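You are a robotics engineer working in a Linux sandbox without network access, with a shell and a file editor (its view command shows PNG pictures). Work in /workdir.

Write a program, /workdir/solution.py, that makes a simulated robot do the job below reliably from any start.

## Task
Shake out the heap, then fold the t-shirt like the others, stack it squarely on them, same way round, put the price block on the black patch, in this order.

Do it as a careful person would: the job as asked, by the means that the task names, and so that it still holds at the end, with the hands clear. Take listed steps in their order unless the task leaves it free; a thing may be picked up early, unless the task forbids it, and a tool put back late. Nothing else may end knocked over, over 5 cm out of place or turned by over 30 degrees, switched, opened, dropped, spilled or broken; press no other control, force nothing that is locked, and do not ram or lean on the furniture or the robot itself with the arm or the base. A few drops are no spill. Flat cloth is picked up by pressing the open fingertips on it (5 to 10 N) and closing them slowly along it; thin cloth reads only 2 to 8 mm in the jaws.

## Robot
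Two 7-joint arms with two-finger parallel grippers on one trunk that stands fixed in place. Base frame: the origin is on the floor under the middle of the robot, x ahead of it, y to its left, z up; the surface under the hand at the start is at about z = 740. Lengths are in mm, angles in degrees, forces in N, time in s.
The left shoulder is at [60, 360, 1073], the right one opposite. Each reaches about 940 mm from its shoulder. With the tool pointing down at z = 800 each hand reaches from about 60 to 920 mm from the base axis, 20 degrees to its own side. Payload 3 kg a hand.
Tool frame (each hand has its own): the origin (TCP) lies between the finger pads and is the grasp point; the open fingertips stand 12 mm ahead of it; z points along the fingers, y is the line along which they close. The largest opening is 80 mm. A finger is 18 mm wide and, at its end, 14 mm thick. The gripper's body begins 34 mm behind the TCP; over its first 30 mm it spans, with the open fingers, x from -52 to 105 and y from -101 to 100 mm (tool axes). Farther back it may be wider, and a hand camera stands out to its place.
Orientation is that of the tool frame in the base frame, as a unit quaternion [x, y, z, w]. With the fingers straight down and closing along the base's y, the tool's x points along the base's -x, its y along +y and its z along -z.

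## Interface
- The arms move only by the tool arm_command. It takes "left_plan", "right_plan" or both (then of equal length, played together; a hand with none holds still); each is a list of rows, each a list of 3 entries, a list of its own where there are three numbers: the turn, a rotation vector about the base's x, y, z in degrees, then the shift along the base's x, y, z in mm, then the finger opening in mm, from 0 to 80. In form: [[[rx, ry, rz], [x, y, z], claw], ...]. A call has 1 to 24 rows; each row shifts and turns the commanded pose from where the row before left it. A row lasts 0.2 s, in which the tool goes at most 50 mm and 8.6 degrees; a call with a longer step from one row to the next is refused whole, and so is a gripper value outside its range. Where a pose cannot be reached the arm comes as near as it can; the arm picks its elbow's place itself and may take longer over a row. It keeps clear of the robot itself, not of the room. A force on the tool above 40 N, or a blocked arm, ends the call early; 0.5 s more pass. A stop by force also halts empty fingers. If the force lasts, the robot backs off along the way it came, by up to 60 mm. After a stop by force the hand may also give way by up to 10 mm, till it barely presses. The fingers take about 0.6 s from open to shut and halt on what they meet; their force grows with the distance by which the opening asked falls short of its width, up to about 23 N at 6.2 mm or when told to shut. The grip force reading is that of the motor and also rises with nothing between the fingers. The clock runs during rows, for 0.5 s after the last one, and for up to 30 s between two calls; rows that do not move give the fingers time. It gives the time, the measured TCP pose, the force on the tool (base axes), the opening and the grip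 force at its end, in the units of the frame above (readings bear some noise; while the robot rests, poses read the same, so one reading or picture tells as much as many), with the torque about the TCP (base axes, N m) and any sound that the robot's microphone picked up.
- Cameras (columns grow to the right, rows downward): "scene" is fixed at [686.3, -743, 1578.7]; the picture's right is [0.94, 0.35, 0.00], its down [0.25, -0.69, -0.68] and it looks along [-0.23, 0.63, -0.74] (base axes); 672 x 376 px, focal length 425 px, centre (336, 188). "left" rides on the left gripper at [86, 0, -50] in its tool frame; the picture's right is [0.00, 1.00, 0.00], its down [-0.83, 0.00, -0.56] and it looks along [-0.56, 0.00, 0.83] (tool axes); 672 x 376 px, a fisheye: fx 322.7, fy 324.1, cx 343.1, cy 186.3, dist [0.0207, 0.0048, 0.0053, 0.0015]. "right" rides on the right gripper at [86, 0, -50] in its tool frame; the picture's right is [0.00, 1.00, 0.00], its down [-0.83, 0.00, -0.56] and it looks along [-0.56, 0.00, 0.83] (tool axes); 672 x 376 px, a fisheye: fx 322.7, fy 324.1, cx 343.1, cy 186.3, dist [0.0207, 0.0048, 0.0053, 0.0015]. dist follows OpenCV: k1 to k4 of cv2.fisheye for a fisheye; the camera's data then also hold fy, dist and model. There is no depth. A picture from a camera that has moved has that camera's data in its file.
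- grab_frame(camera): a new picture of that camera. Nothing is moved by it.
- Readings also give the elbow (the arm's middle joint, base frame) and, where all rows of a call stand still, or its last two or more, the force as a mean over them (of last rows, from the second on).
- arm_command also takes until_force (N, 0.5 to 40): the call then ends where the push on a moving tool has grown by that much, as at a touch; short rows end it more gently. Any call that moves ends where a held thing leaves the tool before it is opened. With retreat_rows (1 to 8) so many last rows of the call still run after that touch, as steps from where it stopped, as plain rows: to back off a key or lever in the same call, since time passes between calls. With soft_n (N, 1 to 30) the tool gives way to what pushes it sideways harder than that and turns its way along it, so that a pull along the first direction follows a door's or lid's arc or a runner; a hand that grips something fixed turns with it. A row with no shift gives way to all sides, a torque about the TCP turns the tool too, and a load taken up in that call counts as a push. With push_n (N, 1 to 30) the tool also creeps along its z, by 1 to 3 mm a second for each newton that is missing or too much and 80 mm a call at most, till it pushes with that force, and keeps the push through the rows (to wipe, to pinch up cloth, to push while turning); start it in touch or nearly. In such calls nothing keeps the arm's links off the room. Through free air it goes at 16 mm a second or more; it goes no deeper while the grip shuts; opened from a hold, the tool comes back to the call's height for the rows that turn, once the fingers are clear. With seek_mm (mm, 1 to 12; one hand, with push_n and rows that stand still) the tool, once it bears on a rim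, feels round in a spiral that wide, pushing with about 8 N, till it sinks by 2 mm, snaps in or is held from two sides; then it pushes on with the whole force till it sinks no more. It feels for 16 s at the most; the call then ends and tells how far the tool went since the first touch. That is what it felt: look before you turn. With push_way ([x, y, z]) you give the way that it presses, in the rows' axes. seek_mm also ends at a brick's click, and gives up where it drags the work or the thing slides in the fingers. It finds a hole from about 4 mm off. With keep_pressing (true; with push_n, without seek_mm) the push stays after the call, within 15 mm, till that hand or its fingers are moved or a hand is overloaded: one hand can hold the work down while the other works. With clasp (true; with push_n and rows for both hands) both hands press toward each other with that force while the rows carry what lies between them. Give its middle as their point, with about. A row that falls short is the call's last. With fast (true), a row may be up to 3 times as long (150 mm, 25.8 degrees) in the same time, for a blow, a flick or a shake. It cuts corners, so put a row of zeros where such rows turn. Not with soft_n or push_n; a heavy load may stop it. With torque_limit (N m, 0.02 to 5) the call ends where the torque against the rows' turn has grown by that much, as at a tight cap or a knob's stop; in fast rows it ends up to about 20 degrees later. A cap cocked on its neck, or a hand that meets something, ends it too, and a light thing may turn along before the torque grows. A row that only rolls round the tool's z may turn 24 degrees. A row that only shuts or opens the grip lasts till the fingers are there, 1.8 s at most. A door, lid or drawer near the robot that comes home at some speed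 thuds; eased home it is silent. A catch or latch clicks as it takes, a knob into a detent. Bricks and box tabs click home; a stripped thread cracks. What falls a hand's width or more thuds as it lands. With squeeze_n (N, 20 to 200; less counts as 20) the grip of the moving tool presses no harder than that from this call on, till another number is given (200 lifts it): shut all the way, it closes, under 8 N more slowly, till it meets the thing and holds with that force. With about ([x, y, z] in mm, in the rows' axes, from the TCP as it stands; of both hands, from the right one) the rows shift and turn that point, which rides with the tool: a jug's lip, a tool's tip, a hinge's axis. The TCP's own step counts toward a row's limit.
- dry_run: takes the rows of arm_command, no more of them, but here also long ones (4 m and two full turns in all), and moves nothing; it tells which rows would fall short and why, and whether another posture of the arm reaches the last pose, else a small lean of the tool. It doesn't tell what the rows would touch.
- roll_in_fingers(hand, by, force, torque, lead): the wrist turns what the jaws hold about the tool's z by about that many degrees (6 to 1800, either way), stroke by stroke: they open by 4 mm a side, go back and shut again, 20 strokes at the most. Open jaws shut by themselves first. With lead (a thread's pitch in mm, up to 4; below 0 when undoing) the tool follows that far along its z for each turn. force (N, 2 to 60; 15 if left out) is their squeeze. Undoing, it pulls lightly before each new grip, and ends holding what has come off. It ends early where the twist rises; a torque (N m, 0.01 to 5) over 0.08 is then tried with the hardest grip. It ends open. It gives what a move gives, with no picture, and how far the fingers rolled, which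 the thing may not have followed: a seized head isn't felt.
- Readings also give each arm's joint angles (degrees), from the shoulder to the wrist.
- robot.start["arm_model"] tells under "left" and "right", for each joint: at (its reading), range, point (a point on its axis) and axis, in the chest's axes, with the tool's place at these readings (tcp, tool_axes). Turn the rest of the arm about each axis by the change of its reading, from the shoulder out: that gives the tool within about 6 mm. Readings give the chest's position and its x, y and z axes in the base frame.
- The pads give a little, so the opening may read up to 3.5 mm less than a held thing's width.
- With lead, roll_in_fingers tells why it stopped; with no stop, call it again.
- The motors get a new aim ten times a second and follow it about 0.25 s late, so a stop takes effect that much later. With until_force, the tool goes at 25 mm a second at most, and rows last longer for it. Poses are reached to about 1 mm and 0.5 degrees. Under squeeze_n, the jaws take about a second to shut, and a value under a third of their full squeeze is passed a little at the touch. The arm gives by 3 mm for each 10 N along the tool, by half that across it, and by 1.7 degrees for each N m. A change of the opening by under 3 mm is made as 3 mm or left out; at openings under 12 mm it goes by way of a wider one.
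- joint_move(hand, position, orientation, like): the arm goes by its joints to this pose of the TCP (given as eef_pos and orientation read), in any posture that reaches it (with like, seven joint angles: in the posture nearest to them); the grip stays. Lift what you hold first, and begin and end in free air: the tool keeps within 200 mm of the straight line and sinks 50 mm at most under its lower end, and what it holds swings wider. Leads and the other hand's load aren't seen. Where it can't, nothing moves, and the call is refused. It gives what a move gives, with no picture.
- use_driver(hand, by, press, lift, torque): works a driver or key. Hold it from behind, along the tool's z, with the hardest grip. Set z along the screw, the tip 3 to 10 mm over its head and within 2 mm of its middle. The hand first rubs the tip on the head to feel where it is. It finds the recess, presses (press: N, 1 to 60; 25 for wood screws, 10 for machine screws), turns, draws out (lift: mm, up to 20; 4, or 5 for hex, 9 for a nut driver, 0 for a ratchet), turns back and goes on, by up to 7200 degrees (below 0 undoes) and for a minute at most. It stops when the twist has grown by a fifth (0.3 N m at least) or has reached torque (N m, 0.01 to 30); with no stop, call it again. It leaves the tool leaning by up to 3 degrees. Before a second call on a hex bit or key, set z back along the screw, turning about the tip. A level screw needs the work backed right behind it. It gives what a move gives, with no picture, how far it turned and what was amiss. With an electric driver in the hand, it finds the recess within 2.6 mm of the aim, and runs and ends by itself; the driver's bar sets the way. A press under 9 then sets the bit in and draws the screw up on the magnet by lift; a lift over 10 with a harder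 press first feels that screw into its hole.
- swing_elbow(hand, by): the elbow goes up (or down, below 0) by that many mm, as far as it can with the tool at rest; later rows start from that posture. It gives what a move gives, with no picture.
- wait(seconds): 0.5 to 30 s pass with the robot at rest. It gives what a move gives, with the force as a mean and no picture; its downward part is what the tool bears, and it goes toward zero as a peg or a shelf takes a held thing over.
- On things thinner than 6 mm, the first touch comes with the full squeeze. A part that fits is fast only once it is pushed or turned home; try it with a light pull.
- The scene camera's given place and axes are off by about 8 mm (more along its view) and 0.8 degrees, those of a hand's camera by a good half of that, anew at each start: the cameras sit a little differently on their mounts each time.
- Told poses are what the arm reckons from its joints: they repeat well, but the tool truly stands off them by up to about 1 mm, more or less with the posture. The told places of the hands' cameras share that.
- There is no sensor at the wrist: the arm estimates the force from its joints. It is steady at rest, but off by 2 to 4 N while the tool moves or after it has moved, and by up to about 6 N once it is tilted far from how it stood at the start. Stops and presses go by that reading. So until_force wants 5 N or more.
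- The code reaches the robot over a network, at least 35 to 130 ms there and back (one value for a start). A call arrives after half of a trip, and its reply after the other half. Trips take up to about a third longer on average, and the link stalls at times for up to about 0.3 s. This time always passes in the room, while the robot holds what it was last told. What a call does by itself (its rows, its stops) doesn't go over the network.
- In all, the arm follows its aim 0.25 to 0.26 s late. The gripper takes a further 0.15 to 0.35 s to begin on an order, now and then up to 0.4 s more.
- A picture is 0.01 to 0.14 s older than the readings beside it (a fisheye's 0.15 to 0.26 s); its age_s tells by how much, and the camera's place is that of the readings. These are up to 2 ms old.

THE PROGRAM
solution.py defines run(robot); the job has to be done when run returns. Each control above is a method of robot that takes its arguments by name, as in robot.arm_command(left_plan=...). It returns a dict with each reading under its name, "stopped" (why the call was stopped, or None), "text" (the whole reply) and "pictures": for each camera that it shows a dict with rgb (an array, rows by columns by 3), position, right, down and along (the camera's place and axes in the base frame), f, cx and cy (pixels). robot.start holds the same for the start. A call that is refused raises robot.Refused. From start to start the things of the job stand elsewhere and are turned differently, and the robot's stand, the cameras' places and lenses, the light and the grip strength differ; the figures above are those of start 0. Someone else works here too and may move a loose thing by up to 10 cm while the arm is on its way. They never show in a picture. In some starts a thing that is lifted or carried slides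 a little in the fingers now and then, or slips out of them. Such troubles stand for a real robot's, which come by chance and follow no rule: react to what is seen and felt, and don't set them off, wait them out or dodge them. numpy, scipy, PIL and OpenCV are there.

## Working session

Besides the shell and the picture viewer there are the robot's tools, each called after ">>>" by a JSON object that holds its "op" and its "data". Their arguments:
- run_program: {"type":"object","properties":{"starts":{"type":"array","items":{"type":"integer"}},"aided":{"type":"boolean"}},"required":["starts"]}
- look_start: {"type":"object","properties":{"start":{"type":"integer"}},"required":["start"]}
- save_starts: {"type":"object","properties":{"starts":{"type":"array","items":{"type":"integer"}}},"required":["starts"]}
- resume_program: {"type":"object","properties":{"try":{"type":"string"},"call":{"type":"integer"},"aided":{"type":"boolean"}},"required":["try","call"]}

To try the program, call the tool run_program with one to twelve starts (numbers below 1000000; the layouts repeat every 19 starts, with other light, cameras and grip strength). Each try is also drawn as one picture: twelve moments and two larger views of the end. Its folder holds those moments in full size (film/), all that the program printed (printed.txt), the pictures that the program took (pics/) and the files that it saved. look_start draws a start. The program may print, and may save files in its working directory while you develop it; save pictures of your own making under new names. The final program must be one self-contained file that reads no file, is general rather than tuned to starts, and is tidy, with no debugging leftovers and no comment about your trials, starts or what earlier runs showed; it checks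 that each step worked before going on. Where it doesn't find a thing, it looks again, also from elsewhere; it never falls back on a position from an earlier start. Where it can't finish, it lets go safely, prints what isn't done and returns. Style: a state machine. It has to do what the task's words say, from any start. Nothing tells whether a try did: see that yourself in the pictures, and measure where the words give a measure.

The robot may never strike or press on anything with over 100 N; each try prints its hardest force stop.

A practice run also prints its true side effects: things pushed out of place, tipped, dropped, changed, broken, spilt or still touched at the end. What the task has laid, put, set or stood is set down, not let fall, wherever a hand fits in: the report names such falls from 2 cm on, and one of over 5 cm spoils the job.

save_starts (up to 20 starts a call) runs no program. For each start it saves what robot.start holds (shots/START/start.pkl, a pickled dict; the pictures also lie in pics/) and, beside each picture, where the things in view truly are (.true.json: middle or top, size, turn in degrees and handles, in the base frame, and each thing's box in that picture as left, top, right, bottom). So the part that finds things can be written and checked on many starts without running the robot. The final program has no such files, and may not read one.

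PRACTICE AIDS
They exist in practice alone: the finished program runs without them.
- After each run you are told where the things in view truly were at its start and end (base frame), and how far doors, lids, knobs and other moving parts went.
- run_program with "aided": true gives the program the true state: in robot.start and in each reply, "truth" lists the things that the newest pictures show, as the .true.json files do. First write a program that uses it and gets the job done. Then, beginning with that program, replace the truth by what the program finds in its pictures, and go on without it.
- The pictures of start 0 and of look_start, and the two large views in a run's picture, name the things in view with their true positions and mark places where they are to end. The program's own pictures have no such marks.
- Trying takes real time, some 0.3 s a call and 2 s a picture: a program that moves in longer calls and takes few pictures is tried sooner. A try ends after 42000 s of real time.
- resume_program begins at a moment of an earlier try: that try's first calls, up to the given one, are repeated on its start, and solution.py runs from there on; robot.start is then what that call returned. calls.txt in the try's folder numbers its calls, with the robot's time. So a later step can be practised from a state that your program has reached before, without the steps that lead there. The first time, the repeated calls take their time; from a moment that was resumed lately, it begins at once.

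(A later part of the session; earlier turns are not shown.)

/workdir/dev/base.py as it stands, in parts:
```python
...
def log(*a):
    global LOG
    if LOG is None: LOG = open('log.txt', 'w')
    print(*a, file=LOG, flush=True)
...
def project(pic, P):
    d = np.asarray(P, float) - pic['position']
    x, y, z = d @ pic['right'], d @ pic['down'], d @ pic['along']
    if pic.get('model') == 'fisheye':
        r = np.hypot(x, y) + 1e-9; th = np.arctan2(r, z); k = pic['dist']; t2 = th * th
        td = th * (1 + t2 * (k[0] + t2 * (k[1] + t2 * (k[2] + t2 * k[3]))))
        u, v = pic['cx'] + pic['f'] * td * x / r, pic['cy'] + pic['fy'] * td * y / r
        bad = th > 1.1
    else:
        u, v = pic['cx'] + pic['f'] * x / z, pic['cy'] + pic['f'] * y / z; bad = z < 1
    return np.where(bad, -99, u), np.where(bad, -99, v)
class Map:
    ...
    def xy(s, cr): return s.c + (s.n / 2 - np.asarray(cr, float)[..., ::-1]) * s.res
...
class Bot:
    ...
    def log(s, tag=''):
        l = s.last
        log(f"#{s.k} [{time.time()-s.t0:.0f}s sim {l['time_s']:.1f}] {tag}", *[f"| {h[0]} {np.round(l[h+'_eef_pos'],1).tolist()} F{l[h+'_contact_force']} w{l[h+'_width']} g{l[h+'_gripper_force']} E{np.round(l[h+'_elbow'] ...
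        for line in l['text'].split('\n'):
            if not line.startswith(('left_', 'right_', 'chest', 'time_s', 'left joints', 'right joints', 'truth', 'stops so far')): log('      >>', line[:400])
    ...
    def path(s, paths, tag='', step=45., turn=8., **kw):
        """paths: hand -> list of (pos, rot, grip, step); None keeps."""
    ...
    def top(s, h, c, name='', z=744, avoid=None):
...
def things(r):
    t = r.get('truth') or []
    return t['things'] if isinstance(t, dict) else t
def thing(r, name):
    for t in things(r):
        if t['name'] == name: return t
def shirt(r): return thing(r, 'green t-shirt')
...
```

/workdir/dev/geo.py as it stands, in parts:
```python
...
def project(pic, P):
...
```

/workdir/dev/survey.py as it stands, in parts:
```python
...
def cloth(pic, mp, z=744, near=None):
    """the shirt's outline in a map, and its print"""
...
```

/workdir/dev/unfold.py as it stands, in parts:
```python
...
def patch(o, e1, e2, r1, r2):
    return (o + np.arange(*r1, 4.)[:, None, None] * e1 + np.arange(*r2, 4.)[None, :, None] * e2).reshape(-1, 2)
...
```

View /tmp/z.png

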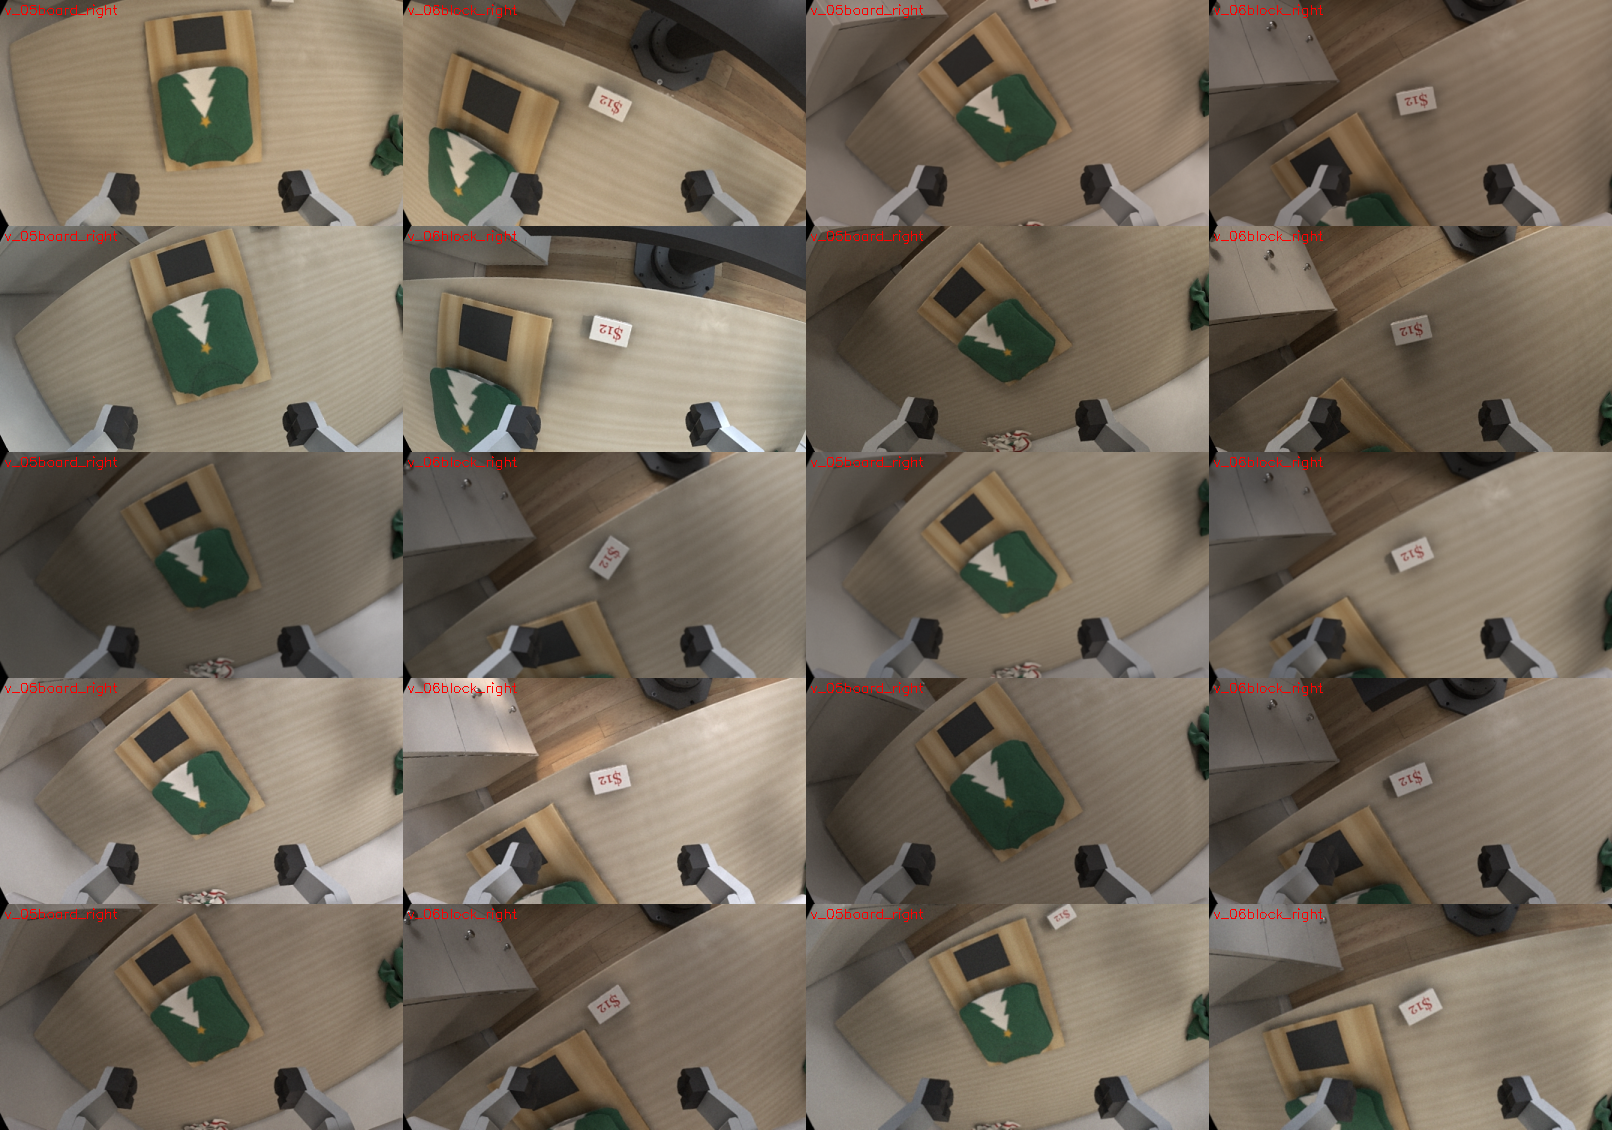

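```bash
cd /workdir; mkdir -p src; cat > /tmp/c.py <<'EOF'
import sys, glob, pickle; sys.path.insert(0,'/workdir/dev')
from geo import *
np.set_printoptions(precision=2, suppress=True, linewidth=200)
def T(d,n):
    t=d['truth']; t=t['things'] if isinstance(t,dict) else t
    return [x for x in t if x['name']==n]
def samp(pic,c,a,pts,z):
    e=np.array([np.cos(np.radians(a)),np.sin(np.radians(a))]); n=np.array([-e[1],e[0]])
    P=np.array([[*(np.array(c[:2])+e*t+n*s),z] for t,s in pts]); u,v=project(pic,P)
    f=np.log(cv2.GaussianBlur(pic['rgb'].astype('f4'),(0,0),.8)+4)[v.astype(int),u.astype(int)]
    return np.c_[f[:,1],f[:,1]-f[:,0],f[:,1]-f[:,2]]
g=lambda a,b,c,d:[(t,s) for t in np.linspace(a,b,12) for s in np.linspace(c,d,12)]
print('        median(L,G-R,G-B) | relative: green | board | patch | print | block | red(min G-R)')
for r in sorted(glob.glob('runs/02[34]_start*')):
    d=pickle.load(open(r+'/v_05board_right.pkl','rb')); pic=d['pic']
    f=np.log(pic['rgb'][60:260,120:550].astype('f4')+4).reshape(-1,3); med=np.median(np.c_[f[:,1],f[:,1]-f[:,0],f[:,1]-f[:,2]],0)
    p=max(T(d,'folded green t-shirt'),key=lambda x:x['centre'][2]); k=T(d,'black patch')[0]
    m=lambda x:np.median(x,0)-med
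    out=[med,m(samp(pic,p['centre'],p['yaw'],g(50,75,-60,60),790)),m(samp(pic,k['top'],k['yaw'],g(60,100,-30,30),754)),m(samp(pic,k['top'],k['yaw'],g(-40,40,-25,25),754)),m(samp(pic,p['centre'],p['yaw'],g(-10,10,-85,-60),790))]
    d=pickle.load(open(r+'/v_06block_right.pkl','rb')); pic=d['pic']; k=T(d,'price block')[0]
    tb=np.median(samp(pic,k['centre'],k['yaw'],g(-90,-50,0,40),740),0); x=samp(pic,k['centre'],k['yaw'],g(-22,22,-12,12),770)-tb
    print(r[-2:],*out,np.median(x,0),x[:,1].min().round(2))
EOF
python3 /tmp/c.py
```

```text
        median(L,G-R,G-B) | relative: green | board | patch | print | block | red(min G-R)
19 [ 4.93 -0.11  0.22] [-0.48  0.53  0.13] [-0.   -0.08  0.14] [-0.94  0.07 -0.13] [ 0.34  0.04 -0.09] [ 0.22  0.04 -0.08] -0.42
20 [ 4.67 -0.15  0.18] [-0.49  0.5   0.11] [ 0.08 -0.08  0.14] [-0.89  0.08 -0.13] [ 0.43  0.05 -0.07] [ 0.28  0.05 -0.09] -0.39
21 [ 4.95 -0.05  0.14] [-0.57  0.54  0.13] [ 0.   -0.09  0.14] [-0.99  0.06 -0.12] [ 0.27  0.03 -0.07] [ 0.22  0.04 -0.08] -0.6
22 [ 4.5  -0.13  0.21] [-0.54  0.51  0.11] [ 0.03 -0.09  0.14] [-0.94  0.08 -0.14] [ 0.38  0.05 -0.08] [ 0.25  0.05 -0.1 ] -0.54
23 [ 4.54 -0.13  0.24] [-0.45  0.52  0.11] [ 0.06 -0.09  0.14] [-0.92  0.08 -0.13] [ 0.41  0.05 -0.08] [ 0.21  0.04 -0.1 ] -0.59
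24 [ 4.69 -0.09  0.14] [-0.42  0.48  0.1 ] [ 0.04 -0.09  0.14] [-0.92  0.08 -0.15] [ 0.41  0.04 -0.09] [ 0.23  0.03 -0.09] -0.36
25 [ 4.92 -0.08  0.16] [-0.48  0.54  0.12] [-0.   -0.08  0.15] [-0.94  0.08 -0.14] [ 0.35  0.04 -0.08] [ 0.21  0.02 -0.08] -0.43
26 [ 5.08 -0.15  0.21] [-0.45  0.51  0.13] [ 0.03 -0.08  0.14] [-0.9   0.05 -0.12] [ 0.35  0.07 -0.1 ] [ 0.1   0.07 -0.11] -0.55
27 [ 4.38 -0.08  0.14] [-0.5   0.53  0.11] [ 0.09 -0.08  0.14] [-0.86  0.09 -0.14] [ 0.48  0.05 -0.08] [ 0.26  0.04 -0.09] -0.42
28 [ 4.73 -0.1   0.16] [-0.45  0.49  0.1 ] [ 0.05 -0.08  0.15] [-0.92  0.07 -0.13] [ 0.38  0.04 -0.08] [ 0.21  0.04 -0.08] -0.39
29 [ 4.89 -0.09  0.13] [-0.47  0.49  0.1 ] [ 0.06 -0.08  0.14] [-0.92  0.08 -0.14] [ 0.39  0.04 -0.08] [ 0.18  0.03 -0.09] -0.56
30 [ 5.08 -0.21  0.23] [-0.44  0.5   0.14] [ 0.03 -0.08  0.14] [-0.91  0.05 -0.12] [ 0.35  0.09 -0.09] [ 0.16  0.05 -0.08] -0.61
31 [ 4.91 -0.15  0.25] [-0.43  0.53  0.13] [ 0.01 -0.08  0.14] [-0.88  0.06 -0.13] [ 0.41  0.05 -0.09] [ 0.17  0.05 -0.08] -0.32
32 [ 4.69 -0.11  0.2 ] [-0.51  0.55  0.13] [-0.   -0.09  0.15] [-0.95  0.08 -0.13] [ 0.38  0.04 -0.09] [ 0.22  0.03 -0.1 ] -0.53
33 [ 4.84 -0.08  0.21] [-0.45  0.54  0.12] [-0.02 -0.08  0.15] [-0.96  0.07 -0.13] [ 0.35  0.03 -0.09] [ 0.14  0.03 -0.08] -0.4
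34 [ 4.71 -0.11  0.16] [-0.49  0.49  0.1 ] [ 0.04 -0.08  0.14] [-0.88  0.09 -0.15] [ 0.4   0.05 -0.09] [ 0.25  0.05 -0.09] -0.52
35 [ 4.5  -0.1   0.15] [-0.52  0.57  0.13] [ 0.06 -0.09  0.14] [-0.88  0.08 -0.14] [ 0.42  0.04 -0.09] [ 0.17  0.04 -0.09] -0.56
36 [ 4.62 -0.12  0.16] [-0.45  0.5   0.11] [ 0.06 -0.08  0.13] [-0.93  0.09 -0.14] [ 0.42  0.05 -0.09] [ 0.26  0.04 -0.09] -0.45
37 [ 4.81 -0.09  0.16] [-0.45  0.49  0.1 ] [ 0.04 -0.08  0.14] [-0.92  0.08 -0.13] [ 0.38  0.04 -0.09] [ 0.15  0.   -0.09] -0.42
```

```bash
cd /workdir; cat > src/10_head.py <<'EOF'
"""Shake out a t-shirt, fold it, stack it on the pile and put the price block on its patch.

The shirt is spread face down with its hem away from the robot, its sides are folded in and its
hem is brought up to the collar. Both hands then lift it by the fold and lay it, front up, on the
pile. Only one arm reaches the pile where it stands, so its board is slid between the arms for
that step and slid home again. Lengths are in mm, angles in degrees, all in the base frame.
"""
import math

import cv2
import numpy as np
from scipy import ndimage as ndi
from scipy.spatial.transform import Rotation

HANDS = LEFT, RIGHT = 'left', 'right'
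OTHER = {LEFT: RIGHT, RIGHT: LEFT}
SIDE = {LEFT: 1, RIGHT: -1}
SHOULDER = {LEFT: np.array([60., 360., 1073.]), RIGHT: np.array([60., -360., 1073.])}
CAMERA_IN_TOOL = (86, 0, -50)
CAMERA_PITCH = 34

TABLE_Z = 740
BOARD_Z = 754
BLOCK_TOP_Z = 770
PILE_Z = 793

# Rectangles are (back, front, half width) in the frame of their thing.
PATCH = (-35, 35, 50)
BOARD = (-45, 285, 110)             # in the frame of the patch
PILE_ON_BOARD = 165
BLOCK = (-25, 25, 15)
FOLDED = (-100, 100, 90)

# The spread shirt, from its middle: (toward the hem, to the side).
_HALF_SHIRT = np.array([(195, 0), (195, 142), (-37, 142), (-29, 178), (-95, 210), (-153, 128),
                        (-195, 50), (-182, 28), (-179, 0)], float)
SHIRT = np.vstack([_HALF_SHIRT, _HALF_SHIRT[::-1] * (1, -1)])


class Trouble(Exception):
    """A step could not be carried out."""


# ---------------------------------------------------------------- geometry

def vec(*values):
    return np.array(values, float)


def at(point, z):
    return vec(point[0], point[1], z)


def norm(v):
    return np.linalg.norm(v, axis=-1)


def unit(v):
    return v / (norm(v) + 1e-9)


def way(angle):
    return np.stack([np.cos(np.radians(angle)), np.sin(np.radians(angle))], -1)


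def heading(v):
    return math.degrees(math.atan2(v[1], v[0]))


def wrap(angle, period=360):
    return (angle + period / 2) % period - period / 2


class Frame:
    """A place and a heading on the table, or an array of them; coordinates are (ahead, left)."""

    def __init__(self, origin, angle):
        self.origin, self.angle = np.array(origin, float), angle
        self.ahead, self.left = way(angle), way(angle + 90)

    def __getitem__(self, index):
        return Frame(self.origin[index], self.angle[index])

    def point(self, ahead, left=0):
        return self.origin + np.multiply(ahead, self.ahead) + np.multiply(left, self.left)

    def points(self, local):
        return self.point(local[..., :1], local[..., 1:])

    def local(self, points):
        d = points - self.origin
        return np.stack([(d * self.ahead).sum(-1), (d * self.left).sum(-1)], -1)

    def moved(self, ahead=0, left=0, turn=0):
        return Frame(self.point(ahead, left), self.angle + turn)

    def corners(self, rect):
        return [self.point(a, side * rect[2]) for a in rect[:2] for side in (1, -1)]

    def distance(self, rect, points):
        """How far points lie outside a rectangle of this frame; below 0 inside it."""
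        p = self.local(points)
        a = np.abs(p[..., 0] - (rect[0] + rect[1]) / 2) - (rect[1] - rect[0]) / 2
        b = np.abs(p[..., 1]) - rect[2]
        return np.hypot(a.clip(0), b.clip(0)) + np.maximum(a, b).clip(None, 0)


def bounding_frame(points, near_angle):
    """The smallest rectangle round points: its frame, its length and its width."""
    centre, _, angle = cv2.minAreaRect(points.astype('f4'))
    frame = Frame(centre, near_angle + wrap(angle - near_angle, 90))
    return (frame, *np.ptp(frame.local(points), axis=0))


def span(hand, point):
    """Level distance from a hand's shoulder."""
    return norm(point[..., :2] - SHOULDER[hand][:2])


def bearing(hand, point):
    return heading(point[:2] - SHOULDER[hand][:2])


def nearer_hand(point):
    return min(HANDS, key=lambda hand: span(hand, point))


def down(yaw, lean=(0, 0)):
    """Fingers down, jaws closing across yaw, the tips leaning by the level vector lean."""
    return (Rotation.from_rotvec([lean[1], -lean[0], 0], degrees=True)
            * Rotation.from_euler('z', yaw, degrees=True) * Rotation.from_quat([0, 1, 0, 0]))


def jaw_yaw(direction, near):
    """The yaw nearest to near at which the jaws close along a direction."""
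    return near + wrap(heading(direction) - 90 - near, 180)


def in_reach(hand, position, rotation):
    """Whether the arm need not be fully stretched for this pose of the tool."""
    axis = rotation.apply([0, 0, 1])
    wrist = position - 207 * axis - SHOULDER[hand]
    along = wrist @ axis
    return math.hypot(along, norm(wrist - along * axis) - 88) < 700


def reaching(hand, position, yaw, lean=(0, 0)):
    """A pose with the fingers down, leaning outward no more than the reach asks for."""
    outward = way(bearing(hand, position))
    for extra in range(0, 50, 2):
        rotation = down(yaw, lean + extra * outward)
        if in_reach(hand, position, rotation):
            break
    return position, rotation


def looking(hand, target, height):
    """A pose from which the hand's camera looks down on a place, as steeply as it can."""
    yaw = bearing(hand, target)
    for slant in range(4, 60, 2):
        rotation = down(yaw, way(yaw) * (slant + 3 - CAMERA_PITCH))
        camera = at(target - way(yaw) * height * math.tan(math.radians(slant)), TABLE_Z + height)
        position = camera - rotation.apply(CAMERA_IN_TOOL)
        if in_reach(hand, position + at(way(yaw) * 10, 0), rotation):
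            break
    return position, rotation

EOF
cat > src/20_vision.py <<'EOF'

# ---------------------------------------------------------------- vision

class Picture:
    """A hand camera's picture as lightness, greenness and yellowness against the table top."""

    def __init__(self, data):
        self.data = data
        self.position = np.array(data['position'], float)
        red, green, blue = cv2.split(np.log(cv2.GaussianBlur(data['rgb'].astype('f4'), (0, 0), .8) + 4))
        tones = np.dstack([green, green - red, green - blue])
        middle = tones[60:260, 120:550].reshape(-1, 3)
        self.tones = (tones - np.median(middle[middle[:, 1] < .12], axis=0)).astype('f4')
        self.clear = np.zeros(green.shape, 'f4')
        self.clear[3:270, 25:-25] = self.clear[270:-3, 250:440] = 1     # free of the open fingers

    def project(self, points):
        data = self.data
        x, y, z = ((points - self.position) @ data[axis] for axis in ('right', 'down', 'along'))
        radius = np.hypot(x, y) + 1e-9
        angle = np.arctan2(radius, z)
        scale = angle * np.polyval([*data['dist'][::-1], 1], angle ** 2) / radius
        column = np.where(angle < 1.1, data['cx'] + data['f'] * scale * x, -9)
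        return column.astype('f4'), (data['cy'] + data['fy'] * scale * y).astype('f4')


class TopView:
    """What a picture shows of the level plane at height z, as a map."""

    def __init__(self, picture, centre, z, half=360, step=2):
        self.picture, self.centre, self.step = picture, np.array(centre[:2], float), step
        self.size = int(2 * half / step)
        offsets = (self.size / 2 - np.arange(self.size)) * step
        self.xy = self.centre + np.dstack(np.meshgrid(offsets, offsets, indexing='ij'))
        columns, rows = picture.project(np.dstack([self.xy, np.full(self.xy.shape[:2], z)]))
        self.seen = cv2.remap(picture.clear, columns, rows, cv2.INTER_LINEAR) > .99
        self.light, self.green, self.yellow = cv2.split(cv2.remap(picture.tones, columns, rows, cv2.INTER_LINEAR))

    def pixels(self, points):
        return (self.size / 2 - (points - self.centre) / self.step)[..., ::-1]

    def draw(self, outline):
        image = np.zeros((self.size, self.size), 'u1')
        cv2.fillPoly(image, [np.round(self.pixels(outline) * 16).astype('i4')], 1, shift=4)
        return image > 0

    def share(self, mask, frame, ahead, left):
        """The share of a rectangle, given by two ranges in a frame, that the mask covers."""
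        grid = np.dstack(np.meshgrid(np.arange(*ahead, 4.), np.arange(*left, 4.)))
        index = np.round(self.pixels(frame.points(grid))).astype(int).clip(0, self.size - 1)
        return mask[index[..., 1], index[..., 0]].mean()

    def blobs(self, mask, least_area):
        labels, count = ndi.label(mask)
        areas = np.bincount(labels.ravel()) * self.step ** 2
        return [labels == i for i in range(1, count + 1) if areas[i] >= least_area]


class Cloth:
    """The outline of the largest green shirt in a part of a top view, and its white print."""

    def __init__(self, view, within=True):
        self.view = view
        green = ndi.binary_opening((view.green > .25) & view.seen & within, np.ones((2, 2)))
        if green.sum() * view.step ** 2 < 4000:
            raise Trouble('no shirt in view')
        labels, _ = ndi.label(ndi.binary_dilation(green, iterations=8 // view.step))
        green &= labels == np.argmax(np.bincount(labels[green]))
        near = ndi.distance_transform_edt(~green) * view.step < 50
        hull = ndi.binary_fill_holes(ndi.distance_transform_edt(near) * view.step > 49)
        ring = near & ~ndi.binary_dilation(hull, iterations=12 // view.step) & view.seen
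        pale = (view.yellow < min(0, np.median(view.yellow[ring])) - .04) | (view.light > np.median(view.light[ring]) + .25)
        pale &= view.light > np.median(view.light[green]) + .5
        self.print = ndi.binary_opening(hull & ~green & pale, iterations=2)
        self.mask = ndi.binary_fill_holes(ndi.binary_closing(green | self.print, iterations=2))
        self.points = view.xy[self.mask]
        self.centre = self.points.mean(0)
        self.whole = view.seen[ndi.binary_dilation(self.mask, iterations=3)].all()

    def share(self, frame, ahead, left):
        return self.view.share(self.mask, frame, ahead, left)

    def inward(self, point):
        return unit(self.points[norm(self.points - point) < 40].mean(0) - point)

    def tip(self, direction):
        return self.points[np.argmax(self.points @ direction)]

    def corners(self, widest=.4):
        """Corners of the outline, each with the share of a disc round it that is cloth."""
        radius = 30 // self.view.step
        disc = (np.hypot(*np.mgrid[-radius:radius + 1, -radius:radius + 1]) <= radius).astype('f4')
        filled = cv2.filter2D(self.mask.astype('f4'), -1, disc / disc.sum())
        filled[~self.mask | ndi.binary_erosion(self.mask)] = 1
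        found = []
        while filled.min() < widest:
            point = self.view.xy[np.unravel_index(np.argmin(filled), filled.shape)]
            found.append((point, float(filled.min())))
            filled[norm(self.view.xy - point) < 35] = 1
        return found

    def edges(self, shortest, longest):
        """Pairs of corners, each as a frame in its middle that heads out of the cloth, and its width."""
        corners = [point for point, _ in self.corners()]
        return [(Frame((p + q) / 2, heading(q - p) - 90), norm(q - p))
                for p in corners for q in corners if shortest < norm(q - p) < longest]

    def cuff_corners(self):
        return [frame.point(0, side * width / 2) for frame, width in self.edges(58, 95) for side in (1, -1)
                if self.share(frame, (-30, -8), (8 - width / 2, width / 2 - 8)) > .95
                and self.share(frame, (10, 25), (-width / 2, width / 2)) < .05]

    def hem(self):
        """The hem's frame and width, if it lies free with both its corners."""
        def fit(edge):
            frame, half = edge[0], edge[1] / 2
            outside = (((12, 40), (-half, half)), ((-120, 0), (half + 14, half + 40)), ((-120, 0), (-half - 40, -half - 14)))
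            return self.share(frame, (-150, -10), (10 - half, half - 10)) * np.prod([1 - self.share(frame, *o) for o in outside])
        best = max(self.edges(250, 315), key=fit, default=None)
        return best if best and fit(best) > .75 else None

    def fit_shirt(self):
        """The frame in which the outline of a spread shirt fits best, and how well (0 to 1)."""
        def overlap(pose):
            drawn = self.view.draw(Frame(pose[:2], pose[2]).points(SHIRT))
            return (drawn & self.mask).sum() / (drawn | self.mask).sum()
        pose = max((vec(*self.centre, angle) for angle in range(-180, 180, 10)), key=overlap)
        steps = np.vstack([np.zeros(3), np.diag([1, 1, .4]), -np.diag([1, 1, .4])])
        for size in (8, 4, 2, 1):
            while True:
                better = max(pose + size * steps, key=overlap)
                if np.array_equal(better, pose):
                    break
                pose = better
        return Frame(pose[:2], pose[2]), overlap(pose)


def find_board(picture, near, half=360):
    """The frame of the black patch, heading toward the pile, or None."""
    view = TopView(picture, near, BOARD_Z, half)
    dark = ndi.binary_opening(view.seen & (view.light < -.45) & (np.abs(view.green) < .22) & (view.yellow < 0), iterations=2)
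    for blob in view.blobs(dark, 4500):
        frame, length, width = bounding_frame(view.xy[blob], 0)
        if length > width:
            frame, length, width = frame.moved(turn=90), width, length
        if abs(length - 70) > 14 or abs(width - 100) > 14 or blob.sum() * view.step ** 2 < .85 * length * width:
            continue
        for frame in (frame, frame.moved(turn=180)):
            if view.share(view.green > .25, frame, (100, 230), (-80, 80)) > .3:
                return Frame(view.xy[blob].mean(0), wrap(frame.angle))
    return None


def find_block(picture, near, half=360):
    """The frame of the price block: a small white top with red writing on it, or None."""
    view = TopView(picture, near, BLOCK_TOP_Z, half, step=1.5)
    around = [cv2.resize(ndi.median_filter(tone[::8, ::8], 11), tone.shape) for tone in (view.light, view.green, view.yellow)]
    light, green, yellow = view.light - around[0], view.green - around[1], view.yellow - around[2]
    red = view.seen & (green < -.1) & (yellow < -.02) & (light > -.7)
    white = view.seen & (light - 2 * yellow > .2) & (np.abs(green) < .13)
    for blob in view.blobs(ndi.binary_opening(ndi.binary_fill_holes(ndi.binary_closing(red | white)), iterations=3), 1000):
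        writing = view.xy[blob & red]
        if not 60 < len(writing) * view.step ** 2 < 700 or blob.sum() * view.step ** 2 > 3500:
            continue
        frame, length, width = bounding_frame(view.xy[blob], heading(np.linalg.eigh(np.cov(writing.T))[1][:, 1]))
        if 42 < length < 70 and 24 < width < 55:
            middle = bounding_frame(writing, frame.angle)[0].origin
            return Frame(frame.origin if length < 55 and width < 35 else middle, frame.angle)
    return None


def find_table(pictures, inside):
    """The straight edges of the table top round some points on it, as (outward normal, offset)."""
    centre = inside.mean(0)
    views = [TopView(picture, centre, TABLE_Z, 800, 4) for picture in pictures]
    seen = [(ndi.binary_erosion(view.seen, iterations=3) & (view.xy[..., 0] > 195)).astype('f4') for view in views]
    slopes = []
    for view in views:
        tones = cv2.GaussianBlur(np.dstack([view.light, 2 * (view.yellow - view.green)]), (0, 0), 1)
        slopes.append(np.dstack([np.gradient(tones, axis=0), np.gradient(tones, axis=1)]))
    offsets = np.arange(-760, 760, 4.)
    grid = np.dstack(np.meshgrid(offsets, np.arange(-420, 420, 12.), indexing='ij'))

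    def sides(angle):
        """The clearest edge on each of four sides. An edge shows in every picture that sees its place."""
        found = []
        for frame in (Frame(centre, angle), Frame(centre, angle + 90)):
            where, normal = cv2.split(views[0].pixels(frame.points(grid)).astype('f4')), frame.ahead
            steps = []
            for slope, valid in zip(slopes, seen):
                slope = cv2.remap(slope, *where, cv2.INTER_LINEAR)
                step = norm(cv2.blur(slope[..., :2] * normal[0] + slope[..., 2:] * normal[1], (5, 1)))
                steps.append(np.where(cv2.remap(valid, *where, cv2.INTER_NEAREST) > 0, ndi.maximum_filter1d(step, 3, axis=0), np.inf))
            strength = (np.nan_to_num(np.min(steps, 0), posinf=0) - .015).clip(0, .05).mean(1)
            for side in (1, -1):
                beyond = np.where(side * offsets > (side * frame.local(inside)[:, 0]).max(), strength, 0)
                found.append((beyond.max(), side * normal, side * (offsets[np.argmax(beyond)] + centre @ normal)))
        return found

    def clearness(angle):
        return sum(sorted(side[0] for side in sides(angle))[-2:])
    angle = max(np.arange(0, 90, 3.), key=clearness)
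    angle = max(angle + np.arange(-2, 3), key=clearness)
    return [(normal, offset) for strength, normal, offset in sides(angle) if strength > .024]

EOF
cat > dev/lib.py <<'EOF'
import sys, glob, pickle, time
exec(''.join(open(f).read() for f in sorted(glob.glob('/workdir/src/[1-3]*.py'))))
np.set_printoptions(precision=0, suppress=True, linewidth=200)
def load(f): return pickle.load(open(f,'rb'))
def T(d,n):
    t=d['truth']; t=t['things'] if isinstance(t,dict) else t
    return [x for x in t if x['name']==n]
EOF
cat > /tmp/c.py <<'EOF'
exec(open('/workdir/dev/lib.py').read())
for r in sorted(glob.glob('runs/02[34]_start*')):
    D=[load(f) for f in sorted(glob.glob(r+'/v_0*'))]; P=[Picture(d['pic']) for d in D]
    k=T(D[4],'black patch')[0]; bl=T(D[5],'price block')[0]; p=max(T(D[4],'folded green t-shirt'),key=lambda x:x['centre'][2])
    def e(f,c,a,per=360): return '-' if f is None else '%d,%d,%d'%(*(f.origin-c[:2]).round(),round(wrap(f.angle-a,per)))
    t0=time.time()
    o=[e(find_board(q,vec(600,-200),600),k['top'],k['yaw']+90) for q in P[:5]]; t1=time.time()
    o2=[e(find_block(q,vec(550,-200),480),bl['centre'],bl['yaw'],180) for q in P]; t2=time.time()
    c=Cloth(TopView(P[4],p['centre'],785,200)); f,l,w=bounding_frame(c.points,p['yaw']+90)
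    print(r[-2:],*o,'|',*o2,'|',e(f,p['centre'],p['yaw']+90),round(l),round(w),'%.1f %.1f'%(t1-t0,t2-t1))
EOF
python3 /tmp/c.py
```

```text
19 - 0,-3,0 4,-4,0 0,-1,0 -1,-1,0 | -1,1,2 - 1,2,2 -2,-2,0 341,295,18 0,1,2 - | -3,0,1 184 169 0.2 0.4
20 - -9,2,1 - - -2,1,1 | 5,10,4 -13,-4,0 - -15,3,0 - -3,0,1 - | -11,0,0 179 174 0.1 0.4
21 - - - 7,-5,0 2,-3,1 | 587,-326,-24 - -2,9,3 4,-2,2 - 3,1,1 - | 4,-1,1 189 174 0.1 0.4
22 2,1,0 1,-5,-1 - - 1,-3,-1 | -1,2,2 -9,-5,-1 - -5,-8,-1 - 2,-3,-1 - | -5,-4,0 185 182 0.1 0.4
23 2,-4,-1 -5,-6,0 - - 0,-5,0 | -4,-1,1 -3,-8,0 - -4,-6,0 - 2,-7,1 - | -7,-6,0 182 177 0.1 0.4
24 2,10,0 -2,-2,0 - - -2,0,0 | -2,13,1 - - - - -1,1,0 - | -8,0,-1 185 180 0.1 0.4
25 - - 3,-2,1 -5,-11,0 -7,-6,0 | - - 2,5,-1 -6,-8,-1 - 0,-6,-1 - | -5,-7,0 188 172 0.1 0.4
26 - -4,-1,1 3,3,0 -8,1,1 -7,-1,0 | 4,2,-2 - 325,361,58 -10,-1,2 - - - | -12,1,1 179 166 0.1 0.4
27 -3,-19,-1 2,-2,-1 - - 5,1,0 | - -3,1,0 - - - 2,2,-1 - | 2,1,0 186 178 0.1 0.4
28 -4,0,-2 -9,-7,-1 - - 2,-1,0 | -7,3,-1 -5,-6,-1 - - - 0,-3,0 - | -3,-2,0 183 179 0.1 0.4
29 2,-3,-1 -4,1,-1 - - -1,3,0 | - -9,4,1 - -2,1,-3 - -3,0,0 - | -8,1,0 183 177 0.1 0.4
30 - 0,2,0 - -4,4,-1 -2,3,0 | 630,-357,-79 - - -5,3,0 - -4,0,0 - | -5,3,0 185 171 0.1 0.4
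31 - 7,5,0 0,-2,0 2,8,1 9,1,1 | - - -1,-3,0 - - 0,3,1 - | 2,3,2 178 164 0.1 0.4
32 - 5,0,-1 -10,10,1 4,-2,1 5,-1,1 | 575,-323,-13 - -5,15,-2 4,-1,-1 10,-2,9 3,1,0 - | 2,-2,0 184 168 0.1 0.4
33 - - - -8,-2,0 -4,-1,1 | 609,-330,-45 605,-356,-27 -3,6,0 -8,-3,0 - -4,-3,0 - | -7,-1,0 183 169 0.1 0.4
34 5,0,1 -7,0,-1 - - 2,2,-1 | - -5,2,0 - -3,0,0 - -1,0,0 - | -2,4,0 189 184 0.1 0.4
35 - 1,-4,0 - -3,-2,0 -4,-1,0 | - - - -6,-2,-2 - -5,-2,0 - | -7,-1,-1 184 172 0.1 0.4
36 5,2,2 -7,2,1 - - -4,1,0 | - - - -8,7,-1 - -3,0,0 - | -10,1,0 182 174 0.1 0.4
37 -20,3,0 -3,12,0 - - 0,8,0 | -16,0,0 - - - -2,8,0 -4,7,0 - | -4,7,0 187 176 0.1 0.4
```

```bash
cd /workdir; cat > /tmp/c2.py <<'EOF'
exec(open('/workdir/dev/lib.py').read())
ims=[]
for s,i in ((26,5),(31,3),(31,1),(24,3),(35,1),(33,1),(27,3),(37,3)):
    r=glob.glob(f'runs/02[34]_start{s}')[0]; D=[load(f) for f in sorted(glob.glob(r+'/v_0*'))]; bl=T(D[5],'price block')[0]
    p=Picture(D[i]['pic']); v=TopView(p,bl['centre'],770,75,1.5)
    c,w=p.project(np.dstack([v.xy,np.full(v.xy.shape[:2],770)]))
    im=cv2.remap(np.ascontiguousarray(D[i]['pic']['rgb'][...,::-1]),c,w,1)
    g=lambda x,k:cv2.cvtColor(np.clip(128+(x-np.median(x))*k,0,255).astype('u1'),8)
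    ims.append(cv2.resize(np.vstack([im*v.seen[...,None].astype('u1'),g(v.light,300),g(v.green,500),g(v.yellow,800)]),None,fx=1.6,fy=1.6))
cv2.imwrite('/tmp/z.png',np.hstack(ims))
EOF
python3 /tmp/c2.py
```

```text
(no output)
```

View /tmp/z.png

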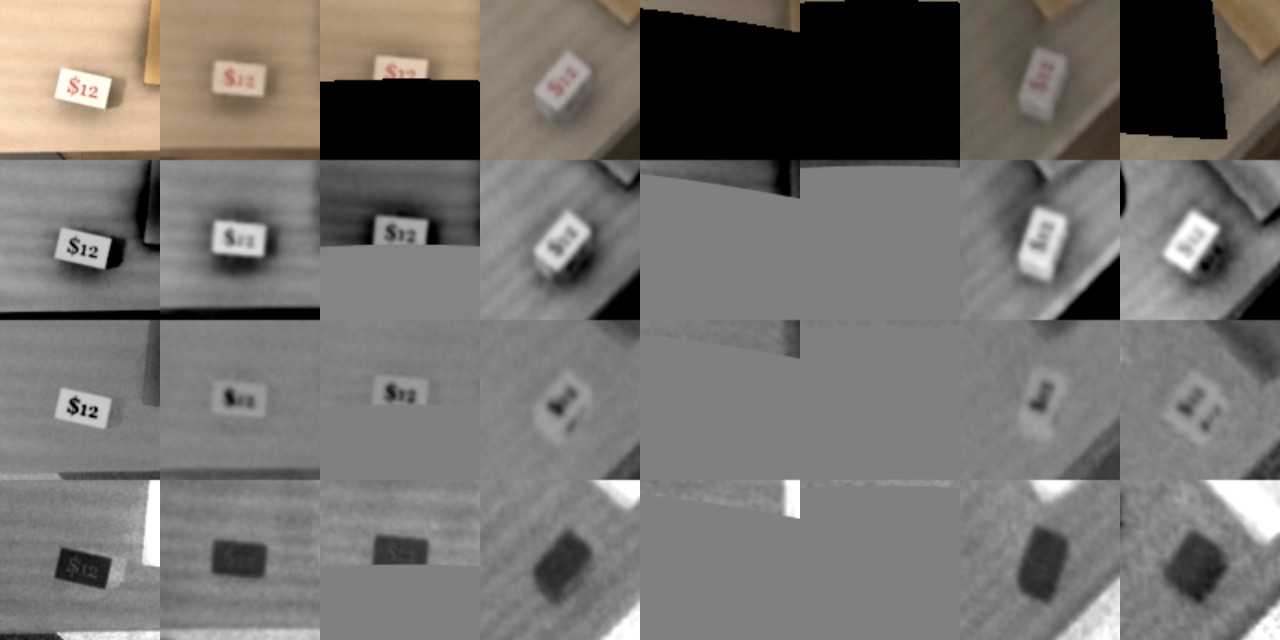

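```bash
cd /workdir; python3 - <<'EOF'
s=open('src/20_vision.py').read()
a=s.index('def find_block'); b=s.index('def find_table')
s=s[:a]+'''def find_block(picture, near, half=360):
    """The frame of the price block, a small white thing with red writing on bare wood, or None."""
    view = TopView(picture, near, BLOCK_TOP_Z, half, step=1.5)
    wood = cv2.resize(ndi.median_filter(view.yellow[::8, ::8], 11), view.yellow.shape)
    white = ndi.binary_opening(view.seen & (view.yellow < wood - .045), iterations=3)
    for blob in view.blobs(ndi.binary_fill_holes(white), 1100):
        if blob.sum() * view.step ** 2 > 3600:
            continue
        ring = ndi.binary_dilation(blob, iterations=7) & ~ndi.binary_dilation(blob, iterations=2)
        writing = view.xy[ndi.binary_erosion(blob) & (view.green < np.percentile(view.green[blob], 75) - .11)]
        if (not view.seen[ring].all() or np.percentile(np.abs(view.green[ring] - np.median(view.green[ring])), 80) > .05
                or np.percentile(view.light[blob], 80) < np.median(view.light[ring]) + .08
                or not 60 < len(writing) * view.step ** 2 < 800):
            continue
        frame, length, width = bounding_frame(view.xy[blob], heading(np.linalg.eigh(np.cov(writing.T))[1][:, 1]))
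        if 42 < length < 75 and 24 < width < 62:
            top_only = length < 54 and width < 34
            return frame if top_only else Frame(writing.mean(0), frame.angle)
    return None


'''+s[b:]
open('src/20_vision.py','w').write(s)
EOF
sed -i "s/; t2=time.time()/; t2=time.time()/; s/o=\[e(find_board.*P\[:5\]\]/o=[]/" /tmp/c.py; python3 /tmp/c.py | cut -d'|' -f1,2
cat > src/30_plan.py <<'EOF'

# ---------------------------------------------------------------- planning

def grid_of_frames(xs, ys, angles):
    x, y, angle = (values.ravel() for values in np.meshgrid(xs, ys, angles))
    return Frame(np.c_[x, y], angle.astype(float))


def least(margins):
    return np.min(np.broadcast_arrays(*margins), axis=0)


def gap(a, rect_a, b, rect_b):
    """The clearance between two rectangles."""
    return least([a.distance(rect_a, p) for p in (b.origin, *b.corners(rect_b))]
                 + [b.distance(rect_b, p) for p in a.corners(rect_a)])


class Layout:
    """Where things stand, and where there is room and reach for each step. Margins are in mm."""

    def __init__(self, edges, home, block):
        self.edges, self.home, self.block = edges, home, block

    def on_table(self, points):
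        return least([offset - points @ normal for normal, offset in self.edges] + [points[..., 0] - 250])

    def folding_margin(self, shirts):
        outline = [shirts.point(*p) for p in SHIRT if abs(p[1]) > 40]
        margins = [self.on_table(p) - 10 for p in outline]
        margins += [norm(p - self.block.origin) - 90 for p in outline + [shirts.point(80, -142)]]
        margins += [self.home.distance(BOARD, p) - 50 for p in outline]
        for hand in HANDS:
            side = SIDE[hand]
            margins += [850 - span(hand, shirts.point(190, 135 * side)), 820 - span(hand, shirts.point(185, 85 * side)),
                        span(hand, shirts.point(-150, 82 * side)) - 380]
        return least(margins)

    def sliding_margin(self, boards):
        press = boards.origin
        return least([self.on_table(press) - 20, self.on_table(boards.point(PILE_ON_BOARD)) - 130,
                      span(RIGHT, press) - 330, 800 - span(RIGHT, press),
                      boards.distance(BOARD, self.block.origin) - 45])

    def stacking_margin(self, boards):
        piles = boards.moved(PILE_ON_BOARD)
        margins = [self.sliding_margin(boards)]
        for hand in HANDS:
            margins += [900 - span(hand, piles.point(110, 80 * SIDE[hand])), span(hand, piles.point(-85, 80 * SIDE[hand])) - 460]
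        return least(margins)

    def stands(self):
        """Places for the board in reach of both hands, with their margins and their costs."""
        boards = grid_of_frames(np.arange(350, 700, 15), np.arange(-400, 200, 15), np.arange(-20, 56, 7.5))
        margin = self.stacking_margin(boards)
        keep = margin >= min(0, margin.max() - 20)
        boards = boards[keep]
        return boards, margin[keep], .03 * norm(boards.origin - self.home.origin) + .1 * np.abs(boards.angle - self.home.angle)

    def work_frame(self):
        """Where to spread the shirt: the frame heads from its middle toward its hem."""
        shirts = grid_of_frames(np.arange(450, 760, 10), np.arange(-300, 400, 10), np.arange(-30, 31, 5))
        score = np.minimum(self.folding_margin(shirts), 30) - .2 * np.abs(shirts.angle)
        boards, margin, cost = self.stands()

        def total(i):
            clearance = gap(boards, BOARD, shirts[i].moved(-95), FOLDED) - 35
            return score[i] + (least([margin, clearance, 20]) - cost).max() / 2
        return shirts[max(np.argsort(-score)[:400], key=total)]

    def route(self, start, end, packet=None):
        """Poses for the board on its way, bowed outward as far as is needed to pass the other things."""
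        share = np.linspace(0, 1, 25)
        bow = np.minimum(np.minimum(share, 1 - share) * 6, 1)[:, None]
        best = None
        for out in range(0, 161, 20):
            for turn_by in (.4, .7, 1):
                poses = Frame(start.origin + share[:, None] * (end.origin - start.origin) + bow * out * self.home.ahead,
                              start.angle + np.minimum(share / turn_by, 1) * wrap(end.angle - start.angle))
                margin = self.sliding_margin(poses)
                if packet:
                    margin = np.minimum(margin, gap(poses, BOARD, packet, FOLDED) - 15)
                score = min(margin[2:-2].min(), 25) - .05 * out
                if best is None or score > best[0]:
                    best = (score, poses)
        return best

    def stand(self, packet):
        """Where to slide the board for stacking this folded shirt."""
        boards, margin, cost = self.stands()
        score = least([margin, gap(boards, BOARD, packet, FOLDED) - 25, 30]) - cost - .15 * np.abs(wrap(boards.angle - packet.angle))
        return boards[max(np.argsort(-score)[:25], key=lambda i: score[i] + min(self.route(self.home, boards[i], packet)[0], 10))]

EOF
cat > /tmp/p.py <<'EOF'
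exec(open('/workdir/dev/lib.py').read())
ims=[]; LL={}
for r in sorted(glob.glob('runs/02[34]_start*')):
    D=[load(f) for f in sorted(glob.glob(r+'/v_0*'))]; P=[Picture(d['pic']) for d in D]
    k=T(D[4],'black patch')[0]; bl=T(D[5],'price block')[0]; hp=T(D[6],'green t-shirt')[0]
    home=Frame(k['top'][:2],k['yaw']+90); block=Frame(bl['centre'][:2],bl['yaw'])
    t0=time.time(); E=find_table(P[:4],np.array([hp['centre'][:2],home.point(165),home.origin,block.origin])); t1=time.time()
    L=Layout(E,home,block); W=L.work_frame(); t2=time.time(); pk=W.moved(-95); S=L.stand(pk); sc,R=L.route(home,S,pk); t3=time.time(); LL[r[-2:]]=(E,home.origin,home.angle,block.origin,block.angle,hp['centre'])
    print(r[-2:],len(E),'W',W.origin,W.angle,round(L.folding_margin(W)),'pile',S.point(165),S.angle,round(L.stacking_margin(S)),'gap',round(gap(S,BOARD,pk,FOLDED)),'route',round(sc),'%.1f %.1f %.1f'%(t1-t0,t2-t1,t3-t2))
    v=TopView(P[0],vec(620,-50),740,640,4); im=np.zeros((v.size,v.size,3),'u1'); im[L.on_table(v.xy)>0]=(150,180,200)
    pl=lambda p,c:cv2.polylines(im,[v.pixels(np.array(p)).astype('i4')],True,c)
    rc=lambda f,r:np.array(f.corners(r))[[0,1,3,2]]
    pl(W.points(SHIRT),(0,120,0)); pl(rc(pk,FOLDED),(0,120,0)); pl(rc(home,BOARD),(0,0,0)); pl(rc(S,BOARD),(255,0,0)); pl(rc(block,BLOCK),(0,0,255))
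    cv2.polylines(im,[v.pixels(R.origin).astype('i4')],False,(255,0,0)); cv2.circle(im,tuple(v.pixels(vec(*hp['centre'][:2])).astype(int).tolist()),25,(0,200,0))
    cv2.putText(im,r[-2:],(4,14),0,.5,(255,255,255)); ims.append(im[:270])
pickle.dump(LL,open('dev/layouts.pkl','wb'))
ims.append(ims[0]*0); cv2.imwrite('/tmp/z.png',np.vstack([np.hstack(ims[i:i+5]) for i in range(0,20,5)]))
EOF
python3 /tmp/p.py
```

```text
19 | - - - -3,-2,2 - -2,1,2 - 
20 | - -11,0,1 - -16,2,-89 - -3,0,1 - 
21 | - - - 4,-1,2 - 3,1,1 - 
22 | - -3,-3,-1 - -3,-4,1 - 2,-3,-1 - 
23 | - -7,-7,4 - -9,-6,0 - 2,-7,1 - 
24 | - -5,1,-1 - -3,0,-5 - -2,0,0 - 
25 | - - - -5,-5,-1 - 0,-6,-1 - 
26 | - - 3,4,2 -10,0,0 - -7,-2,0 - 
27 | - 0,-1,0 - 1,-1,2 - 2,1,0 - 
28 | - -9,-5,-1 - -9,-2,4 - 0,-3,0 - 
29 | - -9,1,-89 - -9,1,-87 - -3,0,0 - 
30 | - - - -5,3,0 - -5,0,1 - 
31 | - - - 1,2,1 - 0,3,-1 - 
32 | - - - 4,-1,-1 - 3,1,0 - 
33 | - - - -9,-2,4 - -5,-4,0 - 
34 | - -7,1,-2 - -4,2,-2 - -1,0,-1 - 
35 | - - - -5,-1,-1 - -5,-2,0 - 
36 | - -10,2,-3 - -9,3,-3 - -4,0,1 - 
37 | -17,0,-2 -15,8,87 - - - -5,7,0 - 
19 4 W [600.  10.] 0.0 41 pile [ 635. -258.] 2.5 34 gap 69 route 23 0.5 0.8 0.2
20 3 W [600. 230.] -30.0 32 pile [677.   4.] 10.0 30 gap 54 route 13 0.6 0.4 0.2
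21 3 W [590. -40.] 0.0 39 pile [ 617. -311.] 10.0 30 gap 72 route 21 0.5 0.8 0.2
22 3 W [600. 220.] -30.0 31 pile [707.   4.] 10.0 25 gap 50 route 5 0.6 0.4 0.2
23 3 W [590. 210.] -25.0 33 pile [717.  10.] 17.5 27 gap 50 route 13 0.6 0.4 0.2
24 3 W [580. 200.] -25.0 36 pile [717.  -5.] 17.5 27 gap 57 route 2 0.6 0.4 0.2
25 3 W [570.  10.] 0.0 67 pile [ 635. -258.] 2.5 34 gap 70 route 19 0.5 0.9 0.2
26 2 W [590.  40.] 0.0 39 pile [ 650. -228.] 2.5 30 gap 70 route 21 0.5 0.8 0.2
27 3 W [590. 210.] -25.0 34 pile [722. -11.] 10.0 30 gap 54 route 11 0.5 0.4 0.2
28 3 W [610. 230.] -30.0 29 pile [752.  19.] 10.0 25 gap 51 route 9 0.5 0.4 0.2
29 3 W [580. 270.] -30.0 31 pile [702.  70.] 17.5 33 gap 53 route 7 0.5 0.3 0.2
30 4 W [550. -20.] 0.0 47 pile [ 617. -311.] 10.0 30 gap 99 route 23 0.5 0.9 0.2
31 4 W [590.  60.] 0.0 30 pile [ 665. -213.] 2.5 37 gap 76 route 22 0.5 0.8 0.2
32 4 W [560. -10.] 0.0 36 pile [ 647. -266.] 10.0 33 gap 68 route 19 0.5 0.8 0.2
33 4 W [530. -20.] 0.0 31 pile [ 617. -311.] 10.0 30 gap 103 route 21 0.5 0.9 0.2
34 3 W [590. 220.] -25.0 33 pile [737.   4.] 10.0 31 gap 52 route 9 0.5 0.4 0.2
35 3 W [ 580. -150.] 15.0 27 pile [ 790. -265.] 55.0 24 gap 55 route 23 0.5 0.5 0.2
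36 3 W [590. 220.] -25.0 34 pile [752. -11.] 10.0 33 gap 69 route 18 0.5 0.4 0.2
37 3 W [550. 320.] -30.0 24 pile [760.  99.] -20.0 34 gap 62 route -5 0.6 0.2 0.2
```

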